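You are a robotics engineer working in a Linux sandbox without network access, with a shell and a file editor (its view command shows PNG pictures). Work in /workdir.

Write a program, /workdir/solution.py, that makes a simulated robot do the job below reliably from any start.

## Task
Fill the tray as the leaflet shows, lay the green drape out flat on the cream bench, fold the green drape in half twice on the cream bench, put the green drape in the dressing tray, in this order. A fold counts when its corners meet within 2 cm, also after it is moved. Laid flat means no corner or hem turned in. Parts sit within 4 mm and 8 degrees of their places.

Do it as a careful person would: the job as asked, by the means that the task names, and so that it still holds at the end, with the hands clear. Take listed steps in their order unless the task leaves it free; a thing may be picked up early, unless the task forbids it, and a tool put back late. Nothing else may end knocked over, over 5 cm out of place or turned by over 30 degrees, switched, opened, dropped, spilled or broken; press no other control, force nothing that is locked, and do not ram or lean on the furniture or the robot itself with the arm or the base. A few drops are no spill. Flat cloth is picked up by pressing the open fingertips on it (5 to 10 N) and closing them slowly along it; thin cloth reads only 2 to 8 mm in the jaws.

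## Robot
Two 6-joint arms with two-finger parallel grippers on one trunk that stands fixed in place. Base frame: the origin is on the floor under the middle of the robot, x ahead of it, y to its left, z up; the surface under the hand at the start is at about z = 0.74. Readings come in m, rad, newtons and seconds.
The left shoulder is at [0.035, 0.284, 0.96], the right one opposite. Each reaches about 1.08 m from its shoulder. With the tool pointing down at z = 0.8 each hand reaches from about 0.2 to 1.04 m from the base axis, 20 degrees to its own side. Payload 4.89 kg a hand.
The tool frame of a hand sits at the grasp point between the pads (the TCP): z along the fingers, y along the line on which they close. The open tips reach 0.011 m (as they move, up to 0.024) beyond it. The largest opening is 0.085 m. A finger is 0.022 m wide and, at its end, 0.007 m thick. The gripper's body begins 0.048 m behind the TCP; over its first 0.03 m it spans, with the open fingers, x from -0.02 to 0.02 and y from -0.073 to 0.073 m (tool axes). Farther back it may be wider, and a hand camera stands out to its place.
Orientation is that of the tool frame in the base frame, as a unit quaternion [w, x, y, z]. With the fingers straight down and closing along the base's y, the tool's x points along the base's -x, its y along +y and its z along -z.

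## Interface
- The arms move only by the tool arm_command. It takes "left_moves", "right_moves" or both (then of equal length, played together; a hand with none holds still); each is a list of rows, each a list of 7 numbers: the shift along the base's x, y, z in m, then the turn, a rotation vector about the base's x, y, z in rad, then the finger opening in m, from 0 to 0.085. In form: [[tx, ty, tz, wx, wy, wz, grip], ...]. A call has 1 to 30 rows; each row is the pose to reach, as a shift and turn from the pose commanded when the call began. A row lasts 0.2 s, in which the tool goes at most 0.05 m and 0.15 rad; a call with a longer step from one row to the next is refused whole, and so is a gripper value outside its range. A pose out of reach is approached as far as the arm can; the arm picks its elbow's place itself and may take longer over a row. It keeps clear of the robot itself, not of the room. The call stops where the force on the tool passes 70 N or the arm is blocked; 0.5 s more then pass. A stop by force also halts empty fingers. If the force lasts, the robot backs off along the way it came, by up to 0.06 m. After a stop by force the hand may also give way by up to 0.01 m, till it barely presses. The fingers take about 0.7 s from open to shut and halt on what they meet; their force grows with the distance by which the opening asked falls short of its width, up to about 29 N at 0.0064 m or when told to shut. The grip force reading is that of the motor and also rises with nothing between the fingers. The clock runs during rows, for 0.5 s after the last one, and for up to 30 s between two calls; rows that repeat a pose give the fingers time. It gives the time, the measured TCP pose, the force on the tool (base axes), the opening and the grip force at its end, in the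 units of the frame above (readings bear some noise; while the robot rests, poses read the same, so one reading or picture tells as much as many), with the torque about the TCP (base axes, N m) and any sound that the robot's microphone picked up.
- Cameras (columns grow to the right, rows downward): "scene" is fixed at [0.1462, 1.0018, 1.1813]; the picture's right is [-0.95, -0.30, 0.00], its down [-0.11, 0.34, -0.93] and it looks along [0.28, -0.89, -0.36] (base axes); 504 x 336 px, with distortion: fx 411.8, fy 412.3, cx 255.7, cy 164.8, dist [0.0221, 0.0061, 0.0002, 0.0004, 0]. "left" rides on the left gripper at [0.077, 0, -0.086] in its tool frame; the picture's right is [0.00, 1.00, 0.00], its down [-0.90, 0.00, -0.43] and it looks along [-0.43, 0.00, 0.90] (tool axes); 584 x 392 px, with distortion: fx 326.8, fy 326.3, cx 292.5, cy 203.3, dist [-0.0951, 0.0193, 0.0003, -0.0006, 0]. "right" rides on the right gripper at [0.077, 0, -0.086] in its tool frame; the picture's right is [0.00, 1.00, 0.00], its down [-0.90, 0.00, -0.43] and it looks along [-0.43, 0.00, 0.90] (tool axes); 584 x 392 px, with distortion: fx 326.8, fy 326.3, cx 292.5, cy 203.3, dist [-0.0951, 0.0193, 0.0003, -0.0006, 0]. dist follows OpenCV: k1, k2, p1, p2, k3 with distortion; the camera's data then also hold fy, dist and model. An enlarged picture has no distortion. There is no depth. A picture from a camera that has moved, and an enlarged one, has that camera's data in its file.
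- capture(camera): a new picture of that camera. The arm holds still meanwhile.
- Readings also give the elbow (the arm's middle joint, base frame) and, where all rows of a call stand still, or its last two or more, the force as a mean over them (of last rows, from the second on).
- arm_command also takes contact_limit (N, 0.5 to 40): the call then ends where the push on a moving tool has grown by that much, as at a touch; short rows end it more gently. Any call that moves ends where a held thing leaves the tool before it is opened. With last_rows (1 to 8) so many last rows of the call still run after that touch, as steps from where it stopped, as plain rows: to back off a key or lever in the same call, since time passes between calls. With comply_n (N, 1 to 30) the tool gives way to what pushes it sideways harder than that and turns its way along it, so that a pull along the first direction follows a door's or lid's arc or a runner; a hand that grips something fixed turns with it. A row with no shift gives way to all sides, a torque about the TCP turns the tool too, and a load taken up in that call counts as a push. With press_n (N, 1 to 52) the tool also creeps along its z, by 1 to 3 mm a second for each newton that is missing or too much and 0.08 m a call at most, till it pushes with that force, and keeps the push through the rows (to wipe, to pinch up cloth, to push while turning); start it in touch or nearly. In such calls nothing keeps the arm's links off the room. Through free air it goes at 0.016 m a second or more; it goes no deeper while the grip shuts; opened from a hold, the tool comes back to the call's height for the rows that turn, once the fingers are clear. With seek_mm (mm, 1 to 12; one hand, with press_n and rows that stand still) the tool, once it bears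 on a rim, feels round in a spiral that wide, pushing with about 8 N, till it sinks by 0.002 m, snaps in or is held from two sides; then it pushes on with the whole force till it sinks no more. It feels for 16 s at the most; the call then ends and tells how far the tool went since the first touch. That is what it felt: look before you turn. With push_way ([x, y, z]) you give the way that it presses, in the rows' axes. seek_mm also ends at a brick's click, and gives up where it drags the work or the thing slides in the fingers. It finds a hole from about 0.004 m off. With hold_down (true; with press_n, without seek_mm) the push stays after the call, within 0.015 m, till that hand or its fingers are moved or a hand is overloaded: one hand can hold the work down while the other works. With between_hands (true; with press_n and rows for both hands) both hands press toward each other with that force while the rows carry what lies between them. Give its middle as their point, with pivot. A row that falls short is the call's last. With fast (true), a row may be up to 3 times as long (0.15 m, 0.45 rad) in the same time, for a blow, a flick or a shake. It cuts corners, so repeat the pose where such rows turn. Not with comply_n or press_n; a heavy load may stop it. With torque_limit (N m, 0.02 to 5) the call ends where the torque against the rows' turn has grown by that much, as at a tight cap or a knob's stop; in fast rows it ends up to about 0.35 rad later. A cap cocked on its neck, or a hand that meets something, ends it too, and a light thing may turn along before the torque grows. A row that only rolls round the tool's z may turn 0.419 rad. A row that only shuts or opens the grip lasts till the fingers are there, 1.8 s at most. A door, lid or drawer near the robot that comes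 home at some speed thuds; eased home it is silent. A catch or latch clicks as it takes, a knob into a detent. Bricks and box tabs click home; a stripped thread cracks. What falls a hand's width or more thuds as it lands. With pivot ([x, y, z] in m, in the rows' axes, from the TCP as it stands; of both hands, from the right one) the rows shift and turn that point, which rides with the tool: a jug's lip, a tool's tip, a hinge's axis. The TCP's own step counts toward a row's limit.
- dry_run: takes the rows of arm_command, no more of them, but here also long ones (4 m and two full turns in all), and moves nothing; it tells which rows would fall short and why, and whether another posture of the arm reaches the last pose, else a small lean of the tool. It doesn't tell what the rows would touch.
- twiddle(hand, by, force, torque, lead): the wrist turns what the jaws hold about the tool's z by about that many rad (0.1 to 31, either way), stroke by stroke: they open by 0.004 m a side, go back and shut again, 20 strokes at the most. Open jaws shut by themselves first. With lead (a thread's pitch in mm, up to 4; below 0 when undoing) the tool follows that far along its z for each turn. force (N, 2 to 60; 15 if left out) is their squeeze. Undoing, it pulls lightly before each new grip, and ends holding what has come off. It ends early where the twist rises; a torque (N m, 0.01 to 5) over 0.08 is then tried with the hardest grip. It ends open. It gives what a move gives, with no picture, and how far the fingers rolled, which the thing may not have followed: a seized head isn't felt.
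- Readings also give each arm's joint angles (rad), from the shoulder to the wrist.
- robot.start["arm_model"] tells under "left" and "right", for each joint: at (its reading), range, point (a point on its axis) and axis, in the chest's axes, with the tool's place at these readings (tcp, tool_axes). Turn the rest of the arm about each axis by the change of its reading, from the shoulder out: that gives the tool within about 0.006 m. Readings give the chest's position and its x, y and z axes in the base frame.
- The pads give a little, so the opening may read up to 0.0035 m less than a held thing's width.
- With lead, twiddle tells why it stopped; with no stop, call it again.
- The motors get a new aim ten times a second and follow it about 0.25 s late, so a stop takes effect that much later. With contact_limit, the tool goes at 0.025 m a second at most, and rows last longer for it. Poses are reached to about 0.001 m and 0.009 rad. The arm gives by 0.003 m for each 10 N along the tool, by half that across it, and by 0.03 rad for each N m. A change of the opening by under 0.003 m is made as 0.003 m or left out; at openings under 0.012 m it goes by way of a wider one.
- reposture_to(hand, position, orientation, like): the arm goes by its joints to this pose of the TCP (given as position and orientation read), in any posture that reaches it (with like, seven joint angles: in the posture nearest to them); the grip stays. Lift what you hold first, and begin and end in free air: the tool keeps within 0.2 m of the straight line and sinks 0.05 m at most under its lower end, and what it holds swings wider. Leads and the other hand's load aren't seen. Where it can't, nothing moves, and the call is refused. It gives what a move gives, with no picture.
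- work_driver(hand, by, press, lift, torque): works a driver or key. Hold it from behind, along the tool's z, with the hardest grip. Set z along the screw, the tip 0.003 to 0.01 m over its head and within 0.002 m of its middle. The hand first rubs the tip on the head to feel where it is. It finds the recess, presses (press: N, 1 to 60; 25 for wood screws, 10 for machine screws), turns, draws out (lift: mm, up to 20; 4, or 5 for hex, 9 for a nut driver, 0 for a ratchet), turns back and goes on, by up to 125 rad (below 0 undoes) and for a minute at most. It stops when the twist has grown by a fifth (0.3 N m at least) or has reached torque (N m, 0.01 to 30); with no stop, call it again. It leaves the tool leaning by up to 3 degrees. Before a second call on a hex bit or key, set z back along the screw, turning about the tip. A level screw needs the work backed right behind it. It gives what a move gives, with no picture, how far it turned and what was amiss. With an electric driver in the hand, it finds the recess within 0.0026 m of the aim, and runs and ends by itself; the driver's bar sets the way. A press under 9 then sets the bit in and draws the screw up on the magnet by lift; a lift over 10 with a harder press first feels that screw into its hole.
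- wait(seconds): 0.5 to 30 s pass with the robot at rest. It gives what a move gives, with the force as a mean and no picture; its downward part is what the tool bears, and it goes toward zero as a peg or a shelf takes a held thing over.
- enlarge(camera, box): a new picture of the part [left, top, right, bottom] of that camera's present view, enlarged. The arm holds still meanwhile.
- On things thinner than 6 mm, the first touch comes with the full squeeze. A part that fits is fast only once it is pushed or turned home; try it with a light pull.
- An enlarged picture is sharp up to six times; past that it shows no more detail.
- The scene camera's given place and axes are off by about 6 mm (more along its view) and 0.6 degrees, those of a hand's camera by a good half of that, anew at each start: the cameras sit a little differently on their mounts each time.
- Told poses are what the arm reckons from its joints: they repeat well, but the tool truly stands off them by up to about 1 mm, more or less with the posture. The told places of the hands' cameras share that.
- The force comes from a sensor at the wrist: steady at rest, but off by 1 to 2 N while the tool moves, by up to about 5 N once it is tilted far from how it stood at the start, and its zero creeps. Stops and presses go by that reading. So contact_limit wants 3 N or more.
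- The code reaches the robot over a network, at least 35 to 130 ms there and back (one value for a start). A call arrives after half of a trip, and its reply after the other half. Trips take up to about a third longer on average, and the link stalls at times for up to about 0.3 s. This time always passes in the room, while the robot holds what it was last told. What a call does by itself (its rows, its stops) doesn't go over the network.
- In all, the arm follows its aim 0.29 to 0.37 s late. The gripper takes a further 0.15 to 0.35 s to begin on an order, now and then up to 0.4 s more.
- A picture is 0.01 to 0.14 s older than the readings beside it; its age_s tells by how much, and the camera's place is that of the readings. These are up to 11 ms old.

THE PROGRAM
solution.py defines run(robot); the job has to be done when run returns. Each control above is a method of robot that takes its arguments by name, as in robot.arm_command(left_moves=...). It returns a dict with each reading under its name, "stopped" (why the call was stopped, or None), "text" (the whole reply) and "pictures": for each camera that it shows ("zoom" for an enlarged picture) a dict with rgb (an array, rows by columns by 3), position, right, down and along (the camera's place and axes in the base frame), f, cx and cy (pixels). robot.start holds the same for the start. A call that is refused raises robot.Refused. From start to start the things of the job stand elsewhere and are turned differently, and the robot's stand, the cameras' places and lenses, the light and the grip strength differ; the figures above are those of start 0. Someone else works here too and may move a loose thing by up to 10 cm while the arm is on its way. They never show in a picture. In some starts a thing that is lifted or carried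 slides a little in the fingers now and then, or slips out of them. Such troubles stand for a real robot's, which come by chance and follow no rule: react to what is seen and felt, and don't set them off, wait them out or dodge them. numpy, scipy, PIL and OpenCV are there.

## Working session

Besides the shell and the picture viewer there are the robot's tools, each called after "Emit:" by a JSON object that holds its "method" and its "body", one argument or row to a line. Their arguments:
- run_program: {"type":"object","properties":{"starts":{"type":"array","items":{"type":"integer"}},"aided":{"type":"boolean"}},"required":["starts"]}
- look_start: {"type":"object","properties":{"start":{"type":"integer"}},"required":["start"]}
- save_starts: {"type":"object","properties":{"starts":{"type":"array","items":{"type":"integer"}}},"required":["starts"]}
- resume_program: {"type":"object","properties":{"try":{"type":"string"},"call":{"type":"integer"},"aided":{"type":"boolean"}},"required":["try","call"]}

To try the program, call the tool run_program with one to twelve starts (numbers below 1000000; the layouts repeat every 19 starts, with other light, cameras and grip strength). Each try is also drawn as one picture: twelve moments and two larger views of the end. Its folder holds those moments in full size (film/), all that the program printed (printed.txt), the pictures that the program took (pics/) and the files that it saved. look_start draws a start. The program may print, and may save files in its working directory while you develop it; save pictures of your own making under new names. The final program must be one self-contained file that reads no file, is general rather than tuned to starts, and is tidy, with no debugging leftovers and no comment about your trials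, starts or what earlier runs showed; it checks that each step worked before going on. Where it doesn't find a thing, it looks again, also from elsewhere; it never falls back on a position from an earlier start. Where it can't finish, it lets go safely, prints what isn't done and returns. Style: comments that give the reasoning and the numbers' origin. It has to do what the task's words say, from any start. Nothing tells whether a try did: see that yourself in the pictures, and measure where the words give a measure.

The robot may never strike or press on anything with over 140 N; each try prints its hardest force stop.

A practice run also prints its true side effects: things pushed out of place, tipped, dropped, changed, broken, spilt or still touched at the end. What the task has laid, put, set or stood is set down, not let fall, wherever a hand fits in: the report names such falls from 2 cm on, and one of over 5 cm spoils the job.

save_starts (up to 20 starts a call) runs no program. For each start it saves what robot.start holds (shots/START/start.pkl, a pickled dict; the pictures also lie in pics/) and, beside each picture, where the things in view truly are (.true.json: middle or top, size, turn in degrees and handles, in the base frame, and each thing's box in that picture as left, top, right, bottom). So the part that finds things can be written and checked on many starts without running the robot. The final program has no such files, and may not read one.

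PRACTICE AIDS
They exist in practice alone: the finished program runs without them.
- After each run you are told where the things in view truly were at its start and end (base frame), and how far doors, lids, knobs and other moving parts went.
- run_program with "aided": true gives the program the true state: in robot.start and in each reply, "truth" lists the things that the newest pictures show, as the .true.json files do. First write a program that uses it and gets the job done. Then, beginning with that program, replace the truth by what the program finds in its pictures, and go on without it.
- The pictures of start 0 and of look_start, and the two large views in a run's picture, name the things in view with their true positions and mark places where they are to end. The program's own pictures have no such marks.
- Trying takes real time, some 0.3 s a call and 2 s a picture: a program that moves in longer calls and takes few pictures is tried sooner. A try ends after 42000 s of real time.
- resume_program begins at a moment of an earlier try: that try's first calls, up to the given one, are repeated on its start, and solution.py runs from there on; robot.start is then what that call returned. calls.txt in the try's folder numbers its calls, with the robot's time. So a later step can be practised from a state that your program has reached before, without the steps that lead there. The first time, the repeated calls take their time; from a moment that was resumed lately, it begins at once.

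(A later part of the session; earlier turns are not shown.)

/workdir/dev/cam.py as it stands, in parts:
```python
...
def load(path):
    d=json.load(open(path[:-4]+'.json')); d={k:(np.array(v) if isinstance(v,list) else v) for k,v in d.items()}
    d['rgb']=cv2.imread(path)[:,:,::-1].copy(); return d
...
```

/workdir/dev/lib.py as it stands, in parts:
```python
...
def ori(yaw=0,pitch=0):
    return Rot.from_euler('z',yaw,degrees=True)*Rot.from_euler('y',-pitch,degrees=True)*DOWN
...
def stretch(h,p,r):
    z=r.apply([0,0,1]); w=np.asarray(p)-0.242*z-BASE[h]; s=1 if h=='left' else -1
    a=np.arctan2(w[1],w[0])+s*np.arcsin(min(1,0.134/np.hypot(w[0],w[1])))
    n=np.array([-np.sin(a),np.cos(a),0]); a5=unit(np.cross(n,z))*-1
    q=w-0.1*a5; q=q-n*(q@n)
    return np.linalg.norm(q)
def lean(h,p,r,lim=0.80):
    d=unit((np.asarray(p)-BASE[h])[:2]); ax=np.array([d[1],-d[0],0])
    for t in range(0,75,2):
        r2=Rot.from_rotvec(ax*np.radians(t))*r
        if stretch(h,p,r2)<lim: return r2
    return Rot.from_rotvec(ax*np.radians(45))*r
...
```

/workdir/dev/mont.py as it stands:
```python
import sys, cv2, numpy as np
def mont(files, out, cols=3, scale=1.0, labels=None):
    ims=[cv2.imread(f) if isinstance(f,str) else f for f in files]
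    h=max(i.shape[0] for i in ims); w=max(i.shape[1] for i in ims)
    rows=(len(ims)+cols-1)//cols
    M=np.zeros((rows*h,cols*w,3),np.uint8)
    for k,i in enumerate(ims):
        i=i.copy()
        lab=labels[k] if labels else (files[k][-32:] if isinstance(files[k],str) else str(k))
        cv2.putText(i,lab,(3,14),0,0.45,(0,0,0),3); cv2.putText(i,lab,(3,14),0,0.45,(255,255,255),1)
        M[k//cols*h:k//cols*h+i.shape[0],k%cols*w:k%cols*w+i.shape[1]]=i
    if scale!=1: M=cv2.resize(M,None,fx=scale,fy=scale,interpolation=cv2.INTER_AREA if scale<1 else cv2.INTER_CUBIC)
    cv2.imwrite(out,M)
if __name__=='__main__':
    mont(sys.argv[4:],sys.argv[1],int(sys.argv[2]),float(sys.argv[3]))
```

View /workdir/out/a.png

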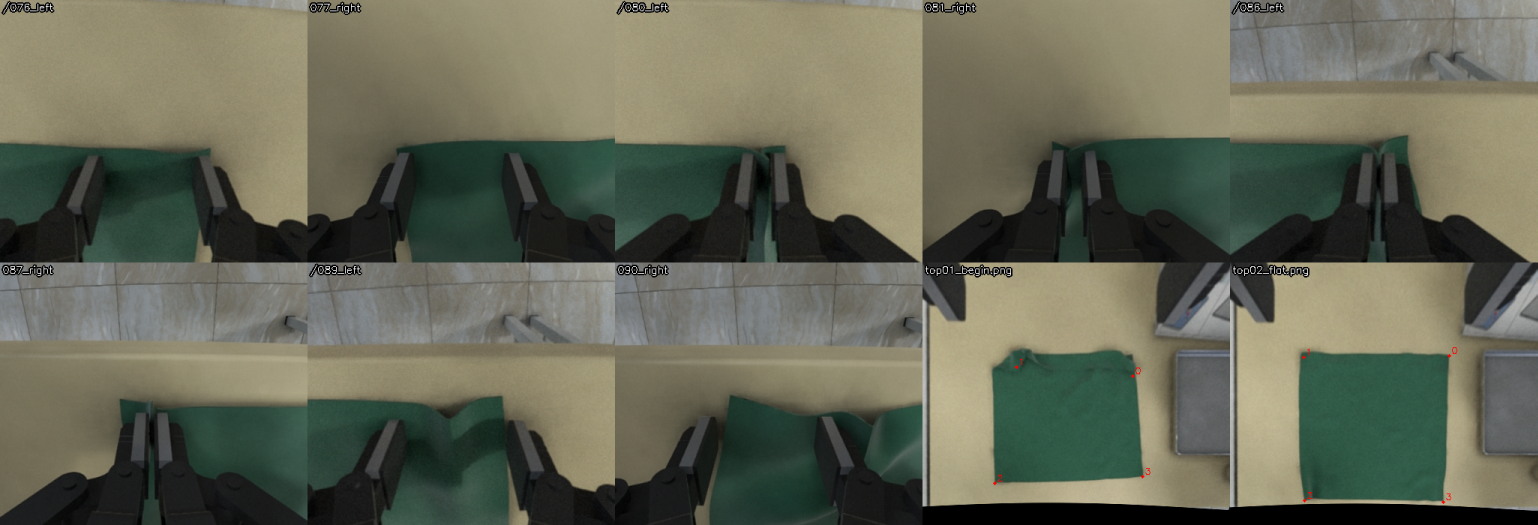

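```bash
cd /workdir; ls; ls dev runs; cat dev/lib.py
```

```text
dev
out
pics
runs
shots
solution.py
start0
dev:
base.py
cam.py
e1.py
e2.py
e3.py
e4.py
e5.py
e6.py
e7.py
e8.py
lib.py
mont.py
show.py
t1.py
tops.sh

runs:
002_start1
003_start0
004_start0
005_start7
005_start8
006_start8
007_start8
008_start10
008_start4
008_start8
008_start9
009_start10
009_start15
009_start4
009_start8
009_start9
010_start10
010_start15
010_start4
010_start8
011_start10
011_start4
011_start8
011_start9
012_start8
import numpy as np, cv2, time
from scipy.spatial.transform import Rotation as Rot
DOWN=Rot.from_quat([0,1,0,0]); ZB=0.74
BASE={'left':np.array([0.06,0.42,0.96]),'right':np.array([0.06,-0.42,0.96])}
def rq(q): return Rot.from_quat([q[1],q[2],q[3],q[0]])
def ori(yaw=0,pitch=0):
    return Rot.from_euler('z',yaw,degrees=True)*Rot.from_euler('y',-pitch,degrees=True)*DOWN
def P(xy,z): return np.array([xy[0],xy[1],z],float)
def unit(v): v=np.asarray(v,float); return v/np.linalg.norm(v)
def ang(v): return np.degrees(np.arctan2(v[1],v[0]))
def dirv(a): return np.array([np.cos(np.radians(a)),np.sin(np.radians(a))])
def stretch(h,p,r):
    z=r.apply([0,0,1]); w=np.asarray(p)-0.242*z-BASE[h]; s=1 if h=='left' else -1
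    a=np.arctan2(w[1],w[0])+s*np.arcsin(min(1,0.134/np.hypot(w[0],w[1])))
    n=np.array([-np.sin(a),np.cos(a),0]); a5=unit(np.cross(n,z))*-1
    q=w-0.1*a5; q=q-n*(q@n)
    return np.linalg.norm(q)
def lean(h,p,r,lim=0.80):
    d=unit((np.asarray(p)-BASE[h])[:2]); ax=np.array([d[1],-d[0],0])
    for t in range(0,75,2):
        r2=Rot.from_rotvec(ax*np.radians(t))*r
        if stretch(h,p,r2)<lim: return r2
    return Rot.from_rotvec(ax*np.radians(45))*r
def KD(p): return np.array([[p['f'],0,p['cx']],[0,p.get('fy',p['f']),p['cy']],[0,0,1.]]), np.array(p.get('dist',np.zeros(5)),float)
def AX(p): return np.array([p['right'],p['down'],p['along']],float)
def proj(p,X):
    K,D=KD(p); X=np.asarray(X,float); c=(X-p['position'])@AX(p).T
    x=c[...,0]/c[...,2]; y=c[...,1]/c[...,2]; r2=x*x+y*y; s=1+D[0]*r2+D[1]*r2*r2+D[4]*r2**3
    xd=x*s+2*D[2]*x*y+D[3]*(r2+2*x*x); yd=y*s+D[2]*(r2+2*y*y)+2*D[3]*x*y
    return np.stack([K[0,0]*xd+K[0,2],K[1,1]*yd+K[1,2]],-1)
def ortho(p,x0,x1,y0,y1,z,res):
    xs=np.arange(x1,x0,-res); ys=np.arange(y1,y0,-res)
    X=np.stack([*np.meshgrid(xs,ys,indexing='ij'),np.full((len(xs),len(ys)),z)],-1)
    uv=proj(p,X).astype(np.float32); return cv2.remap(p['rgb'],uv[...,0],uv[...,1],cv2.INTER_LINEAR)
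def truth(o,name): return [t for t in o['truth'] if t['name']==name]
def drape(o):
    t=truth(o,'green drape'); return t[0] if t else None
class R:
    def __init__(s,robot):
        s.r=robot; s.last=robot.start; s.cmd={}; s.g={}; s.n=0; s.T0=time.time()
        for h in BASE:
            s.sync(h); w=s.last[h+'_grip_width']; s.g[h]=min(0.085,w) if s.last[h+'_grip_force']<10 else 0
    def sync(s,h): s.cmd[h]=(np.array(s.last[h+'_position']),rq(s.last[h+'_orientation']))
    def pos(s,h): return s.cmd[h][0].copy()
    def rot(s,h): return s.cmd[h][1]
    def w(s,h): return s.last[h+'_grip_width']
    def path(s,paths,step=0.045,gstep=1,**kw):
        cur={h:(s.pos(h),s.rot(h),s.g[h]) for h in paths}; rows={h:[] for h in paths}
        for k in range(len(next(iter(paths.values())))):
            n=1; tg={}
            for h in paths:
                p,r,g=(list(paths[h][k])+[None,None])[:3]
                p=cur[h][0] if p is None else np.array(p,float); r=cur[h][1] if r is None else r; g=cur[h][2] if g is None else g
                r=lean(h,p,r); tg[h]=(p,r,g)
                n=max(n,int(np.ceil(np.linalg.norm(p-cur[h][0])/step-1e-6)),int(np.ceil((r*cur[h][1].inv()).magnitude()/0.145)),int(np.ceil(abs(g-cur[h][2])/gstep)))
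            for h in paths:
                p0,r0,g0=cur[h]; p,r,g=tg[h]; rv=(r*r0.inv()).as_rotvec()
                for i in range(1,n+1):
                    t=i/n; rows[h].append((p0+(p-p0)*t,Rot.from_rotvec(rv*t)*r0,g0+(g-g0)*t))
                cur[h]=tg[h]
        N=len(next(iter(rows.values())))
        for a in range(0,N,30):
            args={}
            for h in paths:
                b=s.cmd[h]
                args[h+'_moves']=[[*map(float,p-b[0]),*map(float,(r*b[1].inv()).as_rotvec()),float(np.clip(g,0,0.085))] for p,r,g in rows[h][a:a+30]]
                e=rows[h][a:a+30][-1]; s.cmd[h]=e[:2]; s.g[h]=e[2]
            s.last=s.r.arm_command(**args,**kw)
            for h in paths:
                err=np.linalg.norm(s.last[h+'_position']-s.cmd[h][0])
                if s.last['stopped'] or 'press_n' in kw: s.sync(h)
                elif err>0.006: print('SHORT',h,round(err,3),[l for l in s.last['text'].split('\n') if 'short' in l])
            if s.last['stopped']:
                if 'as much as was asked' not in s.last['stopped']: print('stopped',s.last['stopped'][:90])
                break
        return s.last
    def go(s,h,p=None,r=None,g=None,**kw): return s.path({h:[(p,r,g)]},**kw)
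    def cap(s,c):
        s.seen=s.r.capture(camera=c); return s.seen['pictures'][c]
    def rep(s,tag):
        o=s.last; print(tag,'t',o['time'],'real',int(time.time()-s.T0),*[f"| {o[h+'_position']} F{o[h+'_ft_force']} w{o[h+'_grip_width']}" for h in BASE])
    def pinch(s,tg,opening=0.035,force=7,z=ZB,pics=True):
        # tg: hand -> (xy, rot)
        s.path({h:[(P(xy,z+0.08),r,opening),(P(xy,z+0.033),)] for h,(xy,r) in tg.items()})
        for h,(xy,r) in tg.items(): s.go(h,P(xy,z+0.012),contact_limit=4,step=0.005)
        if pics: [s.cap(h) for h in tg]
        s.path({h:[(None,None,opening)]*2+[(None,None,0),(None,)] for h in tg},gstep=0.004,press_n=force)
        if pics: [s.cap(h) for h in tg]
    def view(s,h,xy,z=1.35,yaw=0,tag=None):
        r=ori(yaw,0); p=P(xy,z)-r.apply([0.077,0,-0.086])
        s.go(h,p,r,0.085); return s.snap(h,tag)
    def snap(s,h,tag=None):
        pic=s.cap(h); d=drape(s.seen)
        im=ortho(pic,s.c[0]-0.42,s.c[0]+0.28,s.c[1]-0.2,s.c[1]+0.62,0.742,0.002)[:,:,::-1].copy()
        if d:
            for k,c in enumerate(d['own_corners']):
                q=(int((s.c[1]+0.62-c[1])/0.002),int((s.c[0]+0.28-c[0])/0.002)); cv2.circle(im,q,2,(0,0,255),-1); cv2.putText(im,str(k),(q[0]+3,q[1]-3),0,0.4,(0,0,255))
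            print(' ',tag,d['own_corners'],d['lies_open'])
        s.n+=1; cv2.imwrite(f'top{s.n:02d}_{tag}.png',im); return pic

def green(rgb):
    f=cv2.GaussianBlur(rgb.astype(np.float32),(0,0),0.8)+4
    return np.log(f[...,1]/f[...,0])>0.13
class Top:
    def __init__(s,pic,box,res=0.001,z=0.742):
        s.box=box; s.res=res; s.rgb=ortho(pic,*box,z,res); m=green(s.rgb).astype(np.uint8)
        m=cv2.morphologyEx(m,cv2.MORPH_OPEN,np.ones((3,3)))
        cs,_=cv2.findContours(m,cv2.RETR_EXTERNAL,cv2.CHAIN_APPROX_NONE); c=max(cs,key=cv2.contourArea)[:,0]
        s.area=cv2.contourArea(c)*res*res
        pts=np.c_[box[1]-c[:,1]*res,box[3]-c[:,0]*res]
        if np.sum(pts[:,0]*np.roll(pts[:,1],-1)-pts[:,1]*np.roll(pts[:,0],-1))<0: pts=pts[::-1]
        from scipy.ndimage import gaussian_filter1d
        pts=gaussian_filter1d(pts,1.5,axis=0,mode='wrap'); pts=np.vstack([pts,pts[:1]])
        L=np.r_[0,np.cumsum(np.linalg.norm(np.diff(pts,axis=0),axis=1))]; t=np.arange(0,L[-1],0.001)
        s.pts=np.c_[np.interp(t,L,pts[:,0]),np.interp(t,L,pts[:,1])]
    def at(s,i): return s.pts[i%len(s.pts)]
    def corner_near(s,xy,arm=25):
        i0=np.argmin(np.linalg.norm(s.pts-np.asarray(xy)[:2],axis=1))
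        def sharp(i): return unit(s.at(i+10)-s.at(i))@unit(s.at(i-10)-s.at(i))
        i=max(range(i0-12,i0+13),key=sharp)
        return s.at(i),unit(s.at(i+arm)-s.at(i+4)),unit(s.at(i-arm)-s.at(i-4)),i
def wrap(a): return (a+180)%360-180
def yaw_near(h,xy,axis_yaw,pref=None):
    # either way round closes along the same line
    pref=ang(np.asarray(xy)-BASE[h][:2]) if pref is None else pref
    return pref+(axis_yaw-pref+90)%180-90
def lay(b,ends,yaws,d,L,travel,zend=0.772,step=0.035):
    # hands come down along d; ends: hand->xy
    prof=[(0,L+0.045),(0.07,L+0.025),(0.16,L-0.04),(travel-0.03,zend-ZB+0.035),(travel,zend-ZB)]
    b.path({h:[(P(ends[h]-d*travel,ZB+prof[0][1]),ori(yaws[h]))]+[(None,)]*3 for h in ends},step=0.04)
    b.path({h:[(P(ends[h]-d*(travel-s),ZB+z),ori(yaws[h])) for s,z in prof[1:]] for h in ends},step=step)
def pinch_pose(h,xy,axis_yaw,pref=None):
    y0=yaw_near(h,xy,axis_yaw,pref); out=ang(np.asarray(xy)-BASE[h][:2]); best=None
    for dy in range(0,91,5):
        y=y0+np.clip(wrap(out-y0),-dy,dy)
        for t in range(0,36,5):
            r=ori(y,t); p=P(xy,ZB)-r.apply([0.011*(t>0),0,0.023])
            if max(stretch(h,p,r),stretch(h,p+[0,0,0.05],r))<0.799:
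                if best is None or dy+t<best[0]: best=(dy+t,p,r,y,t)
                break
    if best is None: raise RuntimeError('out of reach %s'%xy)
    return best[1:]
def pinch2(b,tg,opening=0.04,force=8,pics=True,rows=6,zs=ZB):
    # tg: hand -> (xy, axis yaw)
    ps={h:pinch_pose(h,xy,y) for h,(xy,y) in tg.items()}; up=np.array([0,0,1.]); o=(zs-ZB)*up
    b.path({h:[(p+o+0.05*up,r,opening),(p+o+0.01*up,)] for h,(p,r,y,t) in ps.items()})
    for h,(p,r,y,t) in ps.items(): b.go(h,p+o-0.008*up,contact_limit=4,step=0.005)
    if pics: [b.cap(h) for h in tg]
    b.path({h:[(None,None,opening)]*2+[(None,None,0)] for h in tg},gstep=opening/rows+1e-6,press_n=force,push_way=[0,0,-1])
    if pics: [b.cap(h) for h in tg]
    print('  pinch',{h:(round(v[2]),v[3],b.w(h)) for h,v in ps.items()},b.last['time'])
    return {h:v[2] for h,v in ps.items()}
def taut(b,most):
    l,r=b.pos('left'),b.pos('right'); u=unit(l-r); s=np.linalg.norm(l-r)
    o=b.go('left',l+u*(most-s),step=0.005,contact_limit=3)
    print('  taut',round(s,3),'->',round(np.linalg.norm(b.pos('left')-b.pos('right')),3),bool(o['stopped']),o['left_ft_force'],o['right_ft_force'],b.w('left'),b.w('right'))
    return np.linalg.norm(b.pos('left')-b.pos('right'))
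def lay2(b,ends,yaws,d,L,travel,zend,most=None):
    b.path({h:[(P(ends[h]-d*travel,ZB+L+0.045),ori(yaws[h]))] for h in ends},step=0.04)
    if most:
        s=taut(b,most)-0.006; ends['left']=ends['right']+unit(ends['left']-ends['right'])*s
    else: b.path({h:[(None,)]*4 for h in ends})
    prof=[(0.04,L+0.03),(0.13,L-0.02),(travel-0.025,zend+0.03),(travel,zend)]
    b.path({h:[(P(ends[h]-d*(travel-s),ZB+z),ori(yaws[h])) for s,z in prof] for h in ends},step=0.035)
def wrench(b,h): return np.array(b.last[h+'_ft_force']),np.array(b.last[h+'_ft_torque'])
def pinch3(b,h,xy,axis_yaw,opening=0.04,force=8,rows=8,level=4,pics=False):
    p,r,y,t=pinch_pose(h,xy,axis_yaw); up=np.array([0,0,1.]); log=[]
    b.path({h:[(p+0.05*up,r,opening),(p+0.014*up,),(None,)]}); F0,T0=wrench(b,h)
    b.go(h,p-0.008*up,contact_limit=4,step=0.005)
    for k in range(level+1):
        b.path({h:[(None,)]*2},press_n=force,push_way=[0,0,-1]); F,T=wrench(b,h); F=F-F0; T=T-T0
        ya=b.rot(h).apply([0,1,0]); ax=unit(np.cross(ya,up))
        lever=(T@ax-np.cross(b.rot(h).apply([0,0,0.023]),F*[1,1,0])@ax)/max(F[2],1)
        log.append('%.0fN/%d'%(F[2],lever*1000))
        if abs(lever)<0.3*opening or k==level: break
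        s=np.sign(lever); q=Rot.from_rotvec(ax*s*np.radians(1.3)); piv=b.pos(h)+b.rot(h).apply([0,s*(opening/2+0.003),0.023])
        b.go(h,piv+q.apply(b.pos(h)-piv)+0.0005*up,q*b.rot(h))
    if pics: b.cap(h)
    b.path({h:[(None,None,0)]},gstep=opening/rows+1e-6,press_n=force,push_way=[0,0,-1]); F,T=wrench(b,h)
    if pics: b.cap(h)
    print('  pinch',h,round(y),t,'op',opening,'rows',rows,log,'->',b.w(h),round((F-F0)[2],1),'t',b.last['time'])
    return y

def grab(b,h,xy,yaw,op=0.046,tries=3,inward=None):
    for k in range(tries):
        y=pinch3(b,h,xy,yaw,op,9,12)
        if b.w(h)>0.0018: return y
        b.go(h,b.pos(h)+[0,0,0.002],None,op+0.005,gstep=0.015); b.go(h,b.pos(h)+[0,0,0.02])
        if inward is not None: xy=xy+0.005*inward
    raise RuntimeError('no grip')
UP=np.array([0,0,1.])
def pinch4(b,tg,opening=0.046,force=8,rows=12,level=3,pics=False,zs=ZB):
    ps={h:pinch_pose(h,xy,y) for h,(xy,y) in tg.items()}; o=(zs-ZB)*UP; log={h:[] for h in tg}
    b.path({h:[(p+o+0.05*UP,r,opening),(p+o+0.008*UP,),(None,)] for h,(p,r,y,t) in ps.items()}); W0={h:wrench(b,h) for h in tg}
    for k in range(level+1):
        b.path({h:[(None,)]*(4 if k==0 else 2) for h in tg},press_n=force,push_way=[0,0,-1]); fix={}
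        for h in tg:
            F,T=wrench(b,h); F=F-W0[h][0]; T=T-W0[h][1]; r=b.rot(h)
            ax=unit(np.cross(r.apply([0,1,0]),UP)); lever=(T@ax-np.cross(r.apply([0,0,0.023]),F*[1,1,0])@ax)/max(F[2],1)
            log[h].append('%.0fN/%d'%(F[2],lever*1000))
            if abs(lever)>0.3*opening:
                s=np.sign(lever); q=Rot.from_rotvec(ax*s*np.radians(1.3)); piv=b.pos(h)+r.apply([0,s*(opening/2+0.003),0.023])
                fix[h]=[(piv+q.apply(b.pos(h)-piv)+0.0005*UP,q*r)]
        if not fix or k==level: break
        b.path(fix)
    t0=b.last['time']
    if pics: [b.cap(h) for h in tg]
    b.path({h:[(b.pos(h)+b.rot(h).apply([0.0003*(k%2),0,0]),None,g) for k,g in enumerate(np.linspace(opening,0,rows+1)[1:])]+[(None,)]*2 for h in tg},press_n=force,push_way=[0,0,-1])
    if pics: [b.cap(h) for h in tg]
    print('  pinch',{h:(round(v[2]),v[3],log[h],b.w(h)) for h,v in ps.items()},'close %.1f s'%(b.last['time']-t0),'t',b.last['time'],'real',int(time.time()-b.T0))
    return {h:v[2] for h,v in ps.items()}
def corners(b,h='left'):
    return np.array(drape(b.seen)['own_corners'])[:,:2]
def tip_pose(h,xy,z,yaw,pitch=0):
    r=lean(h,P(xy,z+0.023),ori(yaw,pitch)); return P(xy,z)-r.apply([0,0,0.023]),r
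```

```bash
cd /workdir; cat dev/e8.py; echo -----; cat dev/e3.py; echo -----; tail -35 runs/012_start8/calls.txt; cat dev/show.py dev/tops.sh dev/cam.py
```

```text
def run(robot):
    b=R(robot); b.c=np.array([0.823,0.021]); front=b.c[0]-0.365; cy=b.c[1]
    b.go('left',[0.6,0.45,1.1],ori(0))
    for c,t,z in (([0.563,0.042],[0.7135,-0.3375],0.782),([0.552,-0.042],[0.8045,-0.3285],0.795)):
        b.path({'right':[(P(c,0.88),ori(0),0.07),(P(c,z),),(None,None,0)]})
        b.path({'right':[(P(c,z+0.095),),(P(t,z+0.095),),(P(t,z+0.005),)]}); b.go('right',None,None,b.w('right')+0.016); b.go('right',P(t,0.92))
    b.go('right',[0.5,-0.15,1.0])
    b.view('left',[front+0.08,cy+0.26],1.3,tag='begin'); c=corners(b)
    L,Rr=c[2],c[3]; e=unit(L-Rr); n=np.array([e[1],-e[0]])
    y=pinch4(b,{'left':(L-0.032*e+0.013*n,ang(n)),'right':(Rr+0.032*e+0.013*n,ang(n))},pics=True)
    xe=front+0.03; ys={'left':cy+0.39,'right':cy+0.09}; S=0.385
    b.path({h:[(P(b.pos(h)+[0.1,0,0],0.95),),(P([xe+S+0.06,ys[h]],ZB+S+0.04),ori(0))] for h in ys},step=0.04)
    s=taut(b,0.36)-0.004; ys['left']=ys['right']+s
    prof=[(S+0.02,S+0.022),(S-0.07,S-0.03),(0.03,0.055),(0,0.028)]
    b.path({h:[(P([xe+x,ys[h]],ZB+z),ori(0)) for x,z in prof] for h in ys},step=0.035)
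    b.cap('left'); b.cap('right')
    b.path({h:[(P(b.pos(h),ZB+0.026),),(None,None,0.052)] for h in ys},gstep=0.018)
    b.cap('left'); b.cap('right')
    b.path({h:[(P(b.pos(h),0.9),)] for h in ys})
    b.go('right',[0.5,-0.15,1.0],ori(0))
    b.view('left',[front+0.08,cy+0.26],1.3,tag='flat'); b.rep('end')
-----
HOLES={'g0':(-0.01,-0.114),'g1':(-0.09,-0.114),'small iodine vial':(0.08,-0.108),'small spirit vial':(0.08,-0.168),'capped suture tube':(-0.05,-0.174)}
def down_view(x,y,z,yaw=0):
    r=ori(yaw,-25.4); return np.array([x,y,z])-r.apply([0.077,0,-0.086]),r
def run(robot):
    b=R(robot); T0=time.time(); o=robot.start
    be=truth(o,'cream bench')[0]['top']; tr=np.array([be[0]-0.1,be[1]-0.245])
    p,r=down_view(0.62,-0.2,1.28)
    b.path({'right':[(p,r)],'left':[([0.5,0.5,1.1],None)]}); b.cap('right')
    p,r=down_view(0.62,0.05,1.28); b.go('right',p,r); b.cap('right')
    c=tr+[0,-0.14]
    for yaw in (0,90,-80):
        r=ori(yaw); p=np.array([*c,0.93])+r.apply([0.035,0,0]); b.go('right',p,r); b.cap('right')
    print('real',time.time()-T0,b.last['time'])
    for key,h in HOLES.items():
        pot=key[0]=='g'; name='steel gallipot' if pot else key
        b.go('right',[0.6,-0.2,1.1],ori(0)); b.cap('right'); b.cap('left');b.cap('scene')
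        ts=[t for t in truth(b.cap_last,name) if not(abs(t['centre'][0]-tr[0])<0.13 and abs(t['centre'][1]-tr[1])<0.2)]
        if not ts: print('not seen',name); continue
        c=ts[0]['centre']
        b.go('right',[c[0],c[1],0.89],ori(0),0.075 if pot else 0.055); b.cap('right')
        c2=min(truth(b.cap_last,name),key=lambda t:np.linalg.norm(np.array(t['centre'])-c))['centre']
        if np.linalg.norm(np.array(c2)-c)>0.002: print('MOVED',name,c,c2); c=c2; b.go('right',[c[0],c[1],0.89])
        z=0.782 if pot else 0.795
        o=b.go('right',[c[0],c[1],z],step=0.025); rep(o,'right',name)
        o=b.go('right',None,None,0.0); rep(o,'right','grip'); b.cap('right')
        t=tr+h
        o=b.path({'right':[([c[0],c[1],z+0.095],),([t[0],t[1],z+0.095],),([t[0],t[1],z+0.03],)]}); rep(o,'right','over'); b.cap('right')
        print([ (q['centre'],q['tilt']) for q in truth(b.cap_last,name)])
        o=b.go('right',[t[0],t[1],z-0.002],step=0.005,contact_limit=5); rep(o,'right','in')
        w=o['right_grip_width']
        b.go('right',None,None,min(0.085,w+0.016))
        b.go('right',[t[0],t[1],0.9]); b.cap('right'); print(t,[ (q['centre'],q['tilt']) for q in truth(b.cap_last,name)])
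    b.go('right',[0.55,-0.25,1.05],ori(0),0.085); b.cap('right')
    print('real',time.time()-T0,b.last['time'])
-----
40 81.5 s arm_command
41 85.4 s arm_command
42 87.9 s arm_command
43 87.9 s capture
44 89.6 s arm_command
45 94.9 s arm_command
46 98.5 s arm_command
47 99.8 s arm_command
48 101.0 s arm_command
49 105.1 s arm_command
50 108.5 s arm_command
51 109.8 s arm_command
52 111.0 s arm_command
53 113.5 s arm_command
54 115.1 s arm_command
55 115.2 s capture
56 118.3 s arm_command
57 120.3 s arm_command
58 120.4 s capture
59 120.4 s capture
60 129.3 s arm_command
61 129.3 s capture
62 129.4 s capture
63 134.1 s arm_command
64 135.5 s arm_command
65 139.9 s arm_command
66 140.0 s capture
67 140.1 s capture
68 143.3 s arm_command
69 143.4 s capture
70 143.4 s capture
71 145.6 s arm_command
72 147.6 s arm_command
73 150.1 s arm_command
74 150.1 s capture
import sys,glob,cv2,os; sys.path.insert(0,'/workdir/dev'); from mont import mont
# hand close-ups (cropped) + top views of the newest run
D=sorted(glob.glob('/workdir/runs/*'))[-1]; ims=[];lab=[]
import json
for f in sorted(glob.glob(D+'/pics/*.png')):
    j=json.load(open(f[:-4]+'.json'))
    if j['position'][2]<0.93: ims.append(cv2.imread(f)[40:390,90:500]); lab.append(f[-13:-4])
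if len(sys.argv)>3: ims=ims[:0]; lab=lab[:0]
for f in sorted(glob.glob(D+'/top*.png')): ims.append(cv2.imread(f)); lab.append(os.path.basename(f))
mont(ims,'/workdir/out/a.png',int(sys.argv[1]),float(sys.argv[2]),lab); print(D)
#!/bin/bash
# montage of the top views of the newest run number: cols scale [pattern]
cd /workdir; N=$(ls runs | tail -1 | cut -c1-3); rm -f out/a.png; date; python3 dev/mont.py out/a.png ${1:-4} ${2:-1} $(find runs/${N}_* -name "${3:-top*.png}" | sort)
import numpy as np, cv2, json, pickle
def load(path):
    d=json.load(open(path[:-4]+'.json')); d={k:(np.array(v) if isinstance(v,list) else v) for k,v in d.items()}
    d['rgb']=cv2.imread(path)[:,:,::-1].copy(); return d
def KD(p): return np.array([[p['f'],0,p['cx']],[0,p.get('fy',p['f']),p['cy']],[0,0,1.]]), np.array(p.get('dist',np.zeros(5)),float)
def AX(p): return np.array([p['right'],p['down'],p['along']],float)
def proj(p,X):
    K,D=KD(p); X=np.asarray(X,float); c=(X-p['position'])@AX(p).T
    x=c[...,0]/c[...,2]; y=c[...,1]/c[...,2]; r2=x*x+y*y; s=1+D[0]*r2+D[1]*r2*r2+D[4]*r2**3
    xd=x*s+2*D[2]*x*y+D[3]*(r2+2*x*x); yd=y*s+D[2]*(r2+2*y*y)+2*D[3]*x*y
    return np.stack([K[0,0]*xd+K[0,2],K[1,1]*yd+K[1,2]],-1)
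def back(p,uv,z):
    K,D=KD(p); n=cv2.undistortPoints(np.asarray(uv,float).reshape(-1,1,2),K,D).reshape(-1,2)
    d=np.c_[n,np.ones(len(n))]@AX(p); return p['position']+d*((z-p['position'][2])/d[:,2])[:,None]
def ortho(p,x0,x1,y0,y1,z,res):
    xs=np.arange(x1,x0,-res); ys=np.arange(y1,y0,-res)
    X=np.stack([*np.meshgrid(xs,ys,indexing='ij'),np.full((len(xs),len(ys)),z)],-1)
    uv=proj(p,X).astype(np.float32); return cv2.remap(p['rgb'],uv[...,0],uv[...,1],cv2.INTER_LINEAR)
def things(i):
    T={}
    for c in ['scene','left','right']:
        for t in json.load(open(f'/workdir/shots/{i}/pics/000_{c}.true.json'))['things']:
            T[(t['name'],tuple(t.get('centre',t.get('top'))))]=t
    return list(T.values())
```

```bash
cd /workdir; ls runs/012_start8 runs/012_start8/*/ | head -80; cat runs/012_start8/printed.txt | tail -20; ls start0/pics
```

```text
runs/012_start8:
calls.txt
film
film.png
pics
printed.txt
solution.py
top01_begin.png
top02_flat.png

runs/012_start8/film/:
00_0s.png
01_12s.png
02_27s.png
03_40s.png
04_51s.png
05_66s.png
06_72s.png
07_85s.png
08_101s.png
09_115s.png
10_140s.png
11_150s.png

runs/012_start8/pics/:
057_left.json
057_left.png
073_left.json
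073_left.png
076_left.json
076_left.png
077_right.json
077_right.png
080_left.json
080_left.png
081_right.json
081_right.png
086_left.json
086_left.png
087_right.json
087_right.png
089_left.json
089_left.png
090_right.json
090_right.png
095_left.json
095_left.png
  begin [[0.799, 0.081, 0.765], [0.824, 0.391, 0.742], [0.514, 0.448, 0.741], [0.532, 0.055, 0.749]] 0.84
  pinch {'left': (3, 0, ['6N/4'], 0.0072), 'right': (3, 0, ['11N/6'], 0.0077)} close 9.0 s t 129.3 real 160
SHORT right 0.007 []
  taut 0.3 -> 0.313 True [-0.2, -3.1, -1.0] [-2.8, 3.5, 1.4] 0.0024 0.0024
SHORT right 0.007 []
SHORT right 0.007 []
  flat [[0.855, 0.056, 0.741], [0.85, 0.445, 0.758], [0.468, 0.443, 0.741], [0.464, 0.072, 0.743]] 0.98
end t 150.1 real 294 | [0.6151, 0.2807, 1.2139] F[-1.0, 0.0, 0.3] w0.0851 | [0.5001, -0.1537, 0.9948] F[0.2, 0.5, -0.3] w0.0515
000_left.json
000_left.png
000_right.json
000_right.png
000_scene.json
000_scene.png
```

View /workdir/start0/pics/000_scene.png

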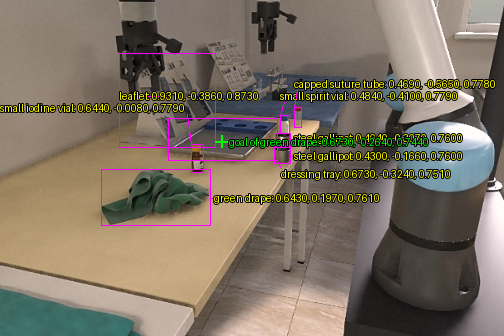

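```bash
cd /workdir; rm -f out/a.png; python3 dev/mont.py out/a.png 2 1.5 runs/012_start8/top02_flat.png runs/012_start8/pics/095_left.png
```

```text
(no output)
```

View /workdir/out/a.png

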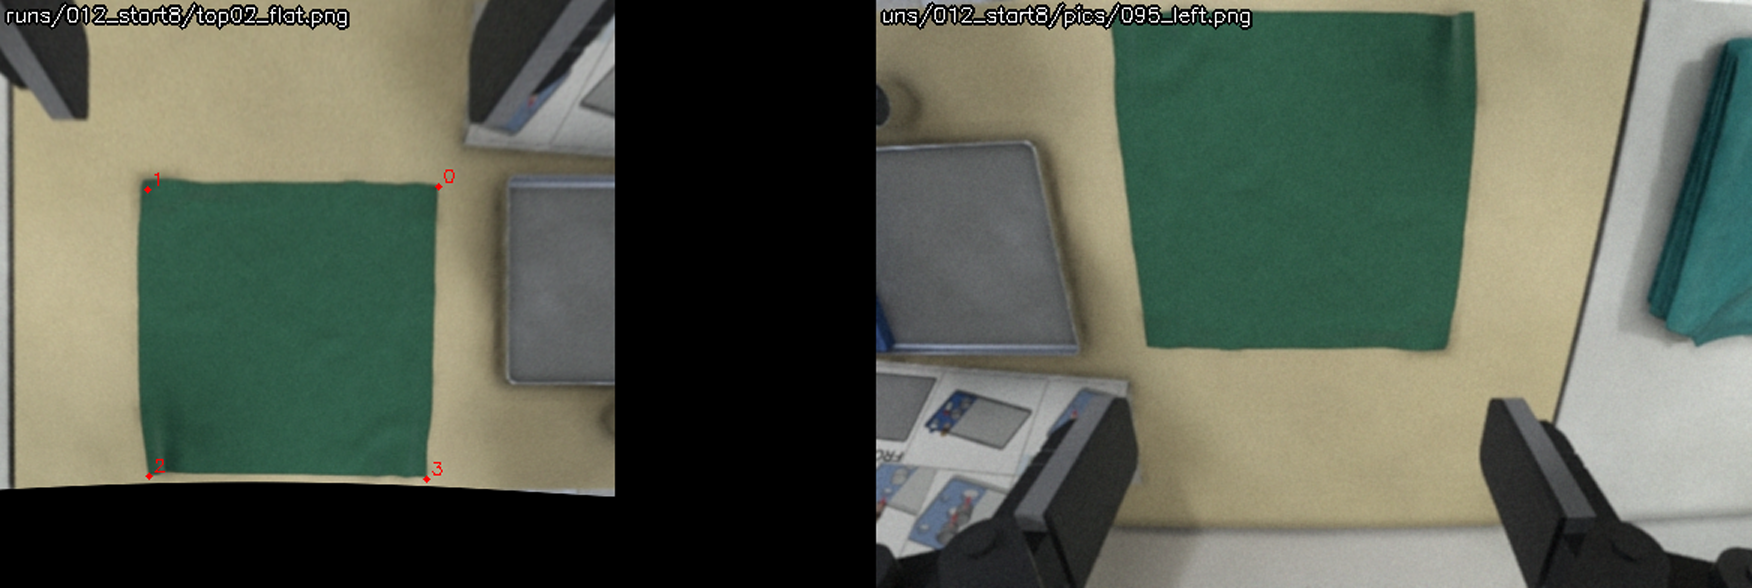

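```bash
cd /workdir; python3 -c "
import pickle,numpy as np
s=pickle.load(open('shots/8/start.pkl','rb'))
for h in ('left','right'):
  m=s['arm_model'][h]
  print(h, m if not isinstance(m,dict) else {k:v for k,v in m.items()})
"
cat > dev/t2.py <<'E'
exec(open('dev/lib.py').read())
def need(h,p,yaw):
    r=lean(h,p,ori(yaw),0.80); return round(np.degrees((r*ori(yaw).inv()).magnitude())), round(stretch(h,p,r),3)
for x in (.9,.94,.98,1.0):
  print(x,[ (y,need('right',[x,y,1.16],0)) for y in (.08,.12,.15,.2)], need('left',[x,.45,1.16],0))
for x in (.88,.9,.92,.94):
  print(x,[ (y,need('right',[x,y,.77],0)) for y in (.08,.12,.15,.2)], need('left',[x,.45,.77],0))
E
python3 dev/t2.py
```

```text
left {'at': [0.2241, 0.1864, 0.0, 1.63468, 1.82143, 1.57045, 0.22393], 'range': [[-2.96706, 2.96706], [-1.65806, 1.95477], [0.0, 0.0], [0.03491, 2.86234], [-1.15192, 4.76475], [-2.96706, 2.96706], [-3.05433, 3.05433]], 'point': [[0.06, 0.42, 0.0], [0.0293, 0.2854, 0.0], [0.0293, 0.2854, 0.0], [0.1353, 0.3957, 0.4176], [0.5055, 0.3113, 0.3205], [0.4773, 0.1874, 0.3205], [0.5748, 0.1652, 0.2205]], 'axis': [[0.0, 0.0, -1.0], [0.2222, 0.975, 0.0], [0.0, 0.0, 0.0], [0.2222, 0.975, 0.0], [-0.2222, -0.975, 0.0], [0.975, -0.2222, 0.0003], [-0.0002, 0.0003, 1.0]], 'slides': [False, False, False, False, False, False, False], 'tcp': [0.5749, 0.1651, 0.0785], 'tool_axes': [[-1.0, 0.0002, -0.0002], [0.0001, 1.0, -0.0003], [0.0002, -0.0003, -1.0]]}
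right {'at': [-0.1665, 0.31852, 0.0, 1.53973, 1.85895, 1.57254, -0.16668], 'range': [[-2.96706, 2.96706], [-1.65806, 1.95477], [0.0, 0.0], [0.03491, 2.86234], [-1.15192, 4.76475], [-2.96706, 2.96706], [-3.05433, 3.05433]], 'point': [[0.06, -0.42, 0.0], [0.0829, -0.2839, 0.0], [0.0829, -0.2839, 0.0], [0.1924, -0.4352, 0.4036], [0.5631, -0.4975, 0.2925], [0.5842, -0.3723, 0.2925], [0.6828, -0.389, 0.1926]], 'axis': [[0.0, 0.0, 1.0], [0.1658, 0.9862, 0.0], [0.0, 0.0, 0.0], [0.1658, 0.9862, 0.0], [-0.1658, -0.9862, 0.0], [-0.9862, 0.1658, -0.0008], [0.0005, -0.0019, -1.0]], 'slides': [False, False, False, False, False, False, False], 'tcp': [0.6829, -0.3893, 0.0505], 'tool_axes': [[-1.0, -0.0001, -0.0005], [-0.0001, 1.0, -0.0019], [0.0005, -0.0019, -1.0]]}
0.9 [(0.08, (42, np.float64(0.794))), (0.12, (48, np.float64(0.794))), (0.15, (52, np.float64(0.799))), (0.2, (66, np.float64(0.798)))] (12, np.float64(0.798))
0.94 [(0.08, (52, np.float64(0.796))), (0.12, (60, np.float64(0.797))), (0.15, (70, np.float64(0.798))), (0.2, (45, np.float64(0.877)))] (20, np.float64(0.796))
0.98 [(0.08, (68, np.float64(0.799))), (0.12, (45, np.float64(0.868))), (0.15, (45, np.float64(0.883))), (0.2, (45, np.float64(0.909)))] (28, np.float64(0.797))
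1.0 [(0.08, (45, np.float64(0.866))), (0.12, (45, np.float64(0.885))), (0.15, (45, np.float64(0.899))), (0.2, (45, np.float64(0.925)))] (32, np.float64(0.798))
0.88 [(0.08, (14, np.float64(0.795))), (0.12, (20, np.float64(0.795))), (0.15, (24, np.float64(0.799))), (0.2, (36, np.float64(0.796)))] (0, np.float64(0.711))
0.9 [(0.08, (18, np.float64(0.798))), (0.12, (24, np.float64(0.799))), (0.15, (30, np.float64(0.798))), (0.2, (44, np.float64(0.798)))] (0, np.float64(0.732))
0.92 [(0.08, (24, np.float64(0.795))), (0.12, (30, np.float64(0.798))), (0.15, (36, np.float64(0.8))), (0.2, (45, np.float64(0.813)))] (0, np.float64(0.752))
0.94 [(0.08, (30, np.float64(0.795))), (0.12, (38, np.float64(0.796))), (0.15, (46, np.float64(0.8))), (0.2, (45, np.float64(0.829)))] (0, np.float64(0.772))
```

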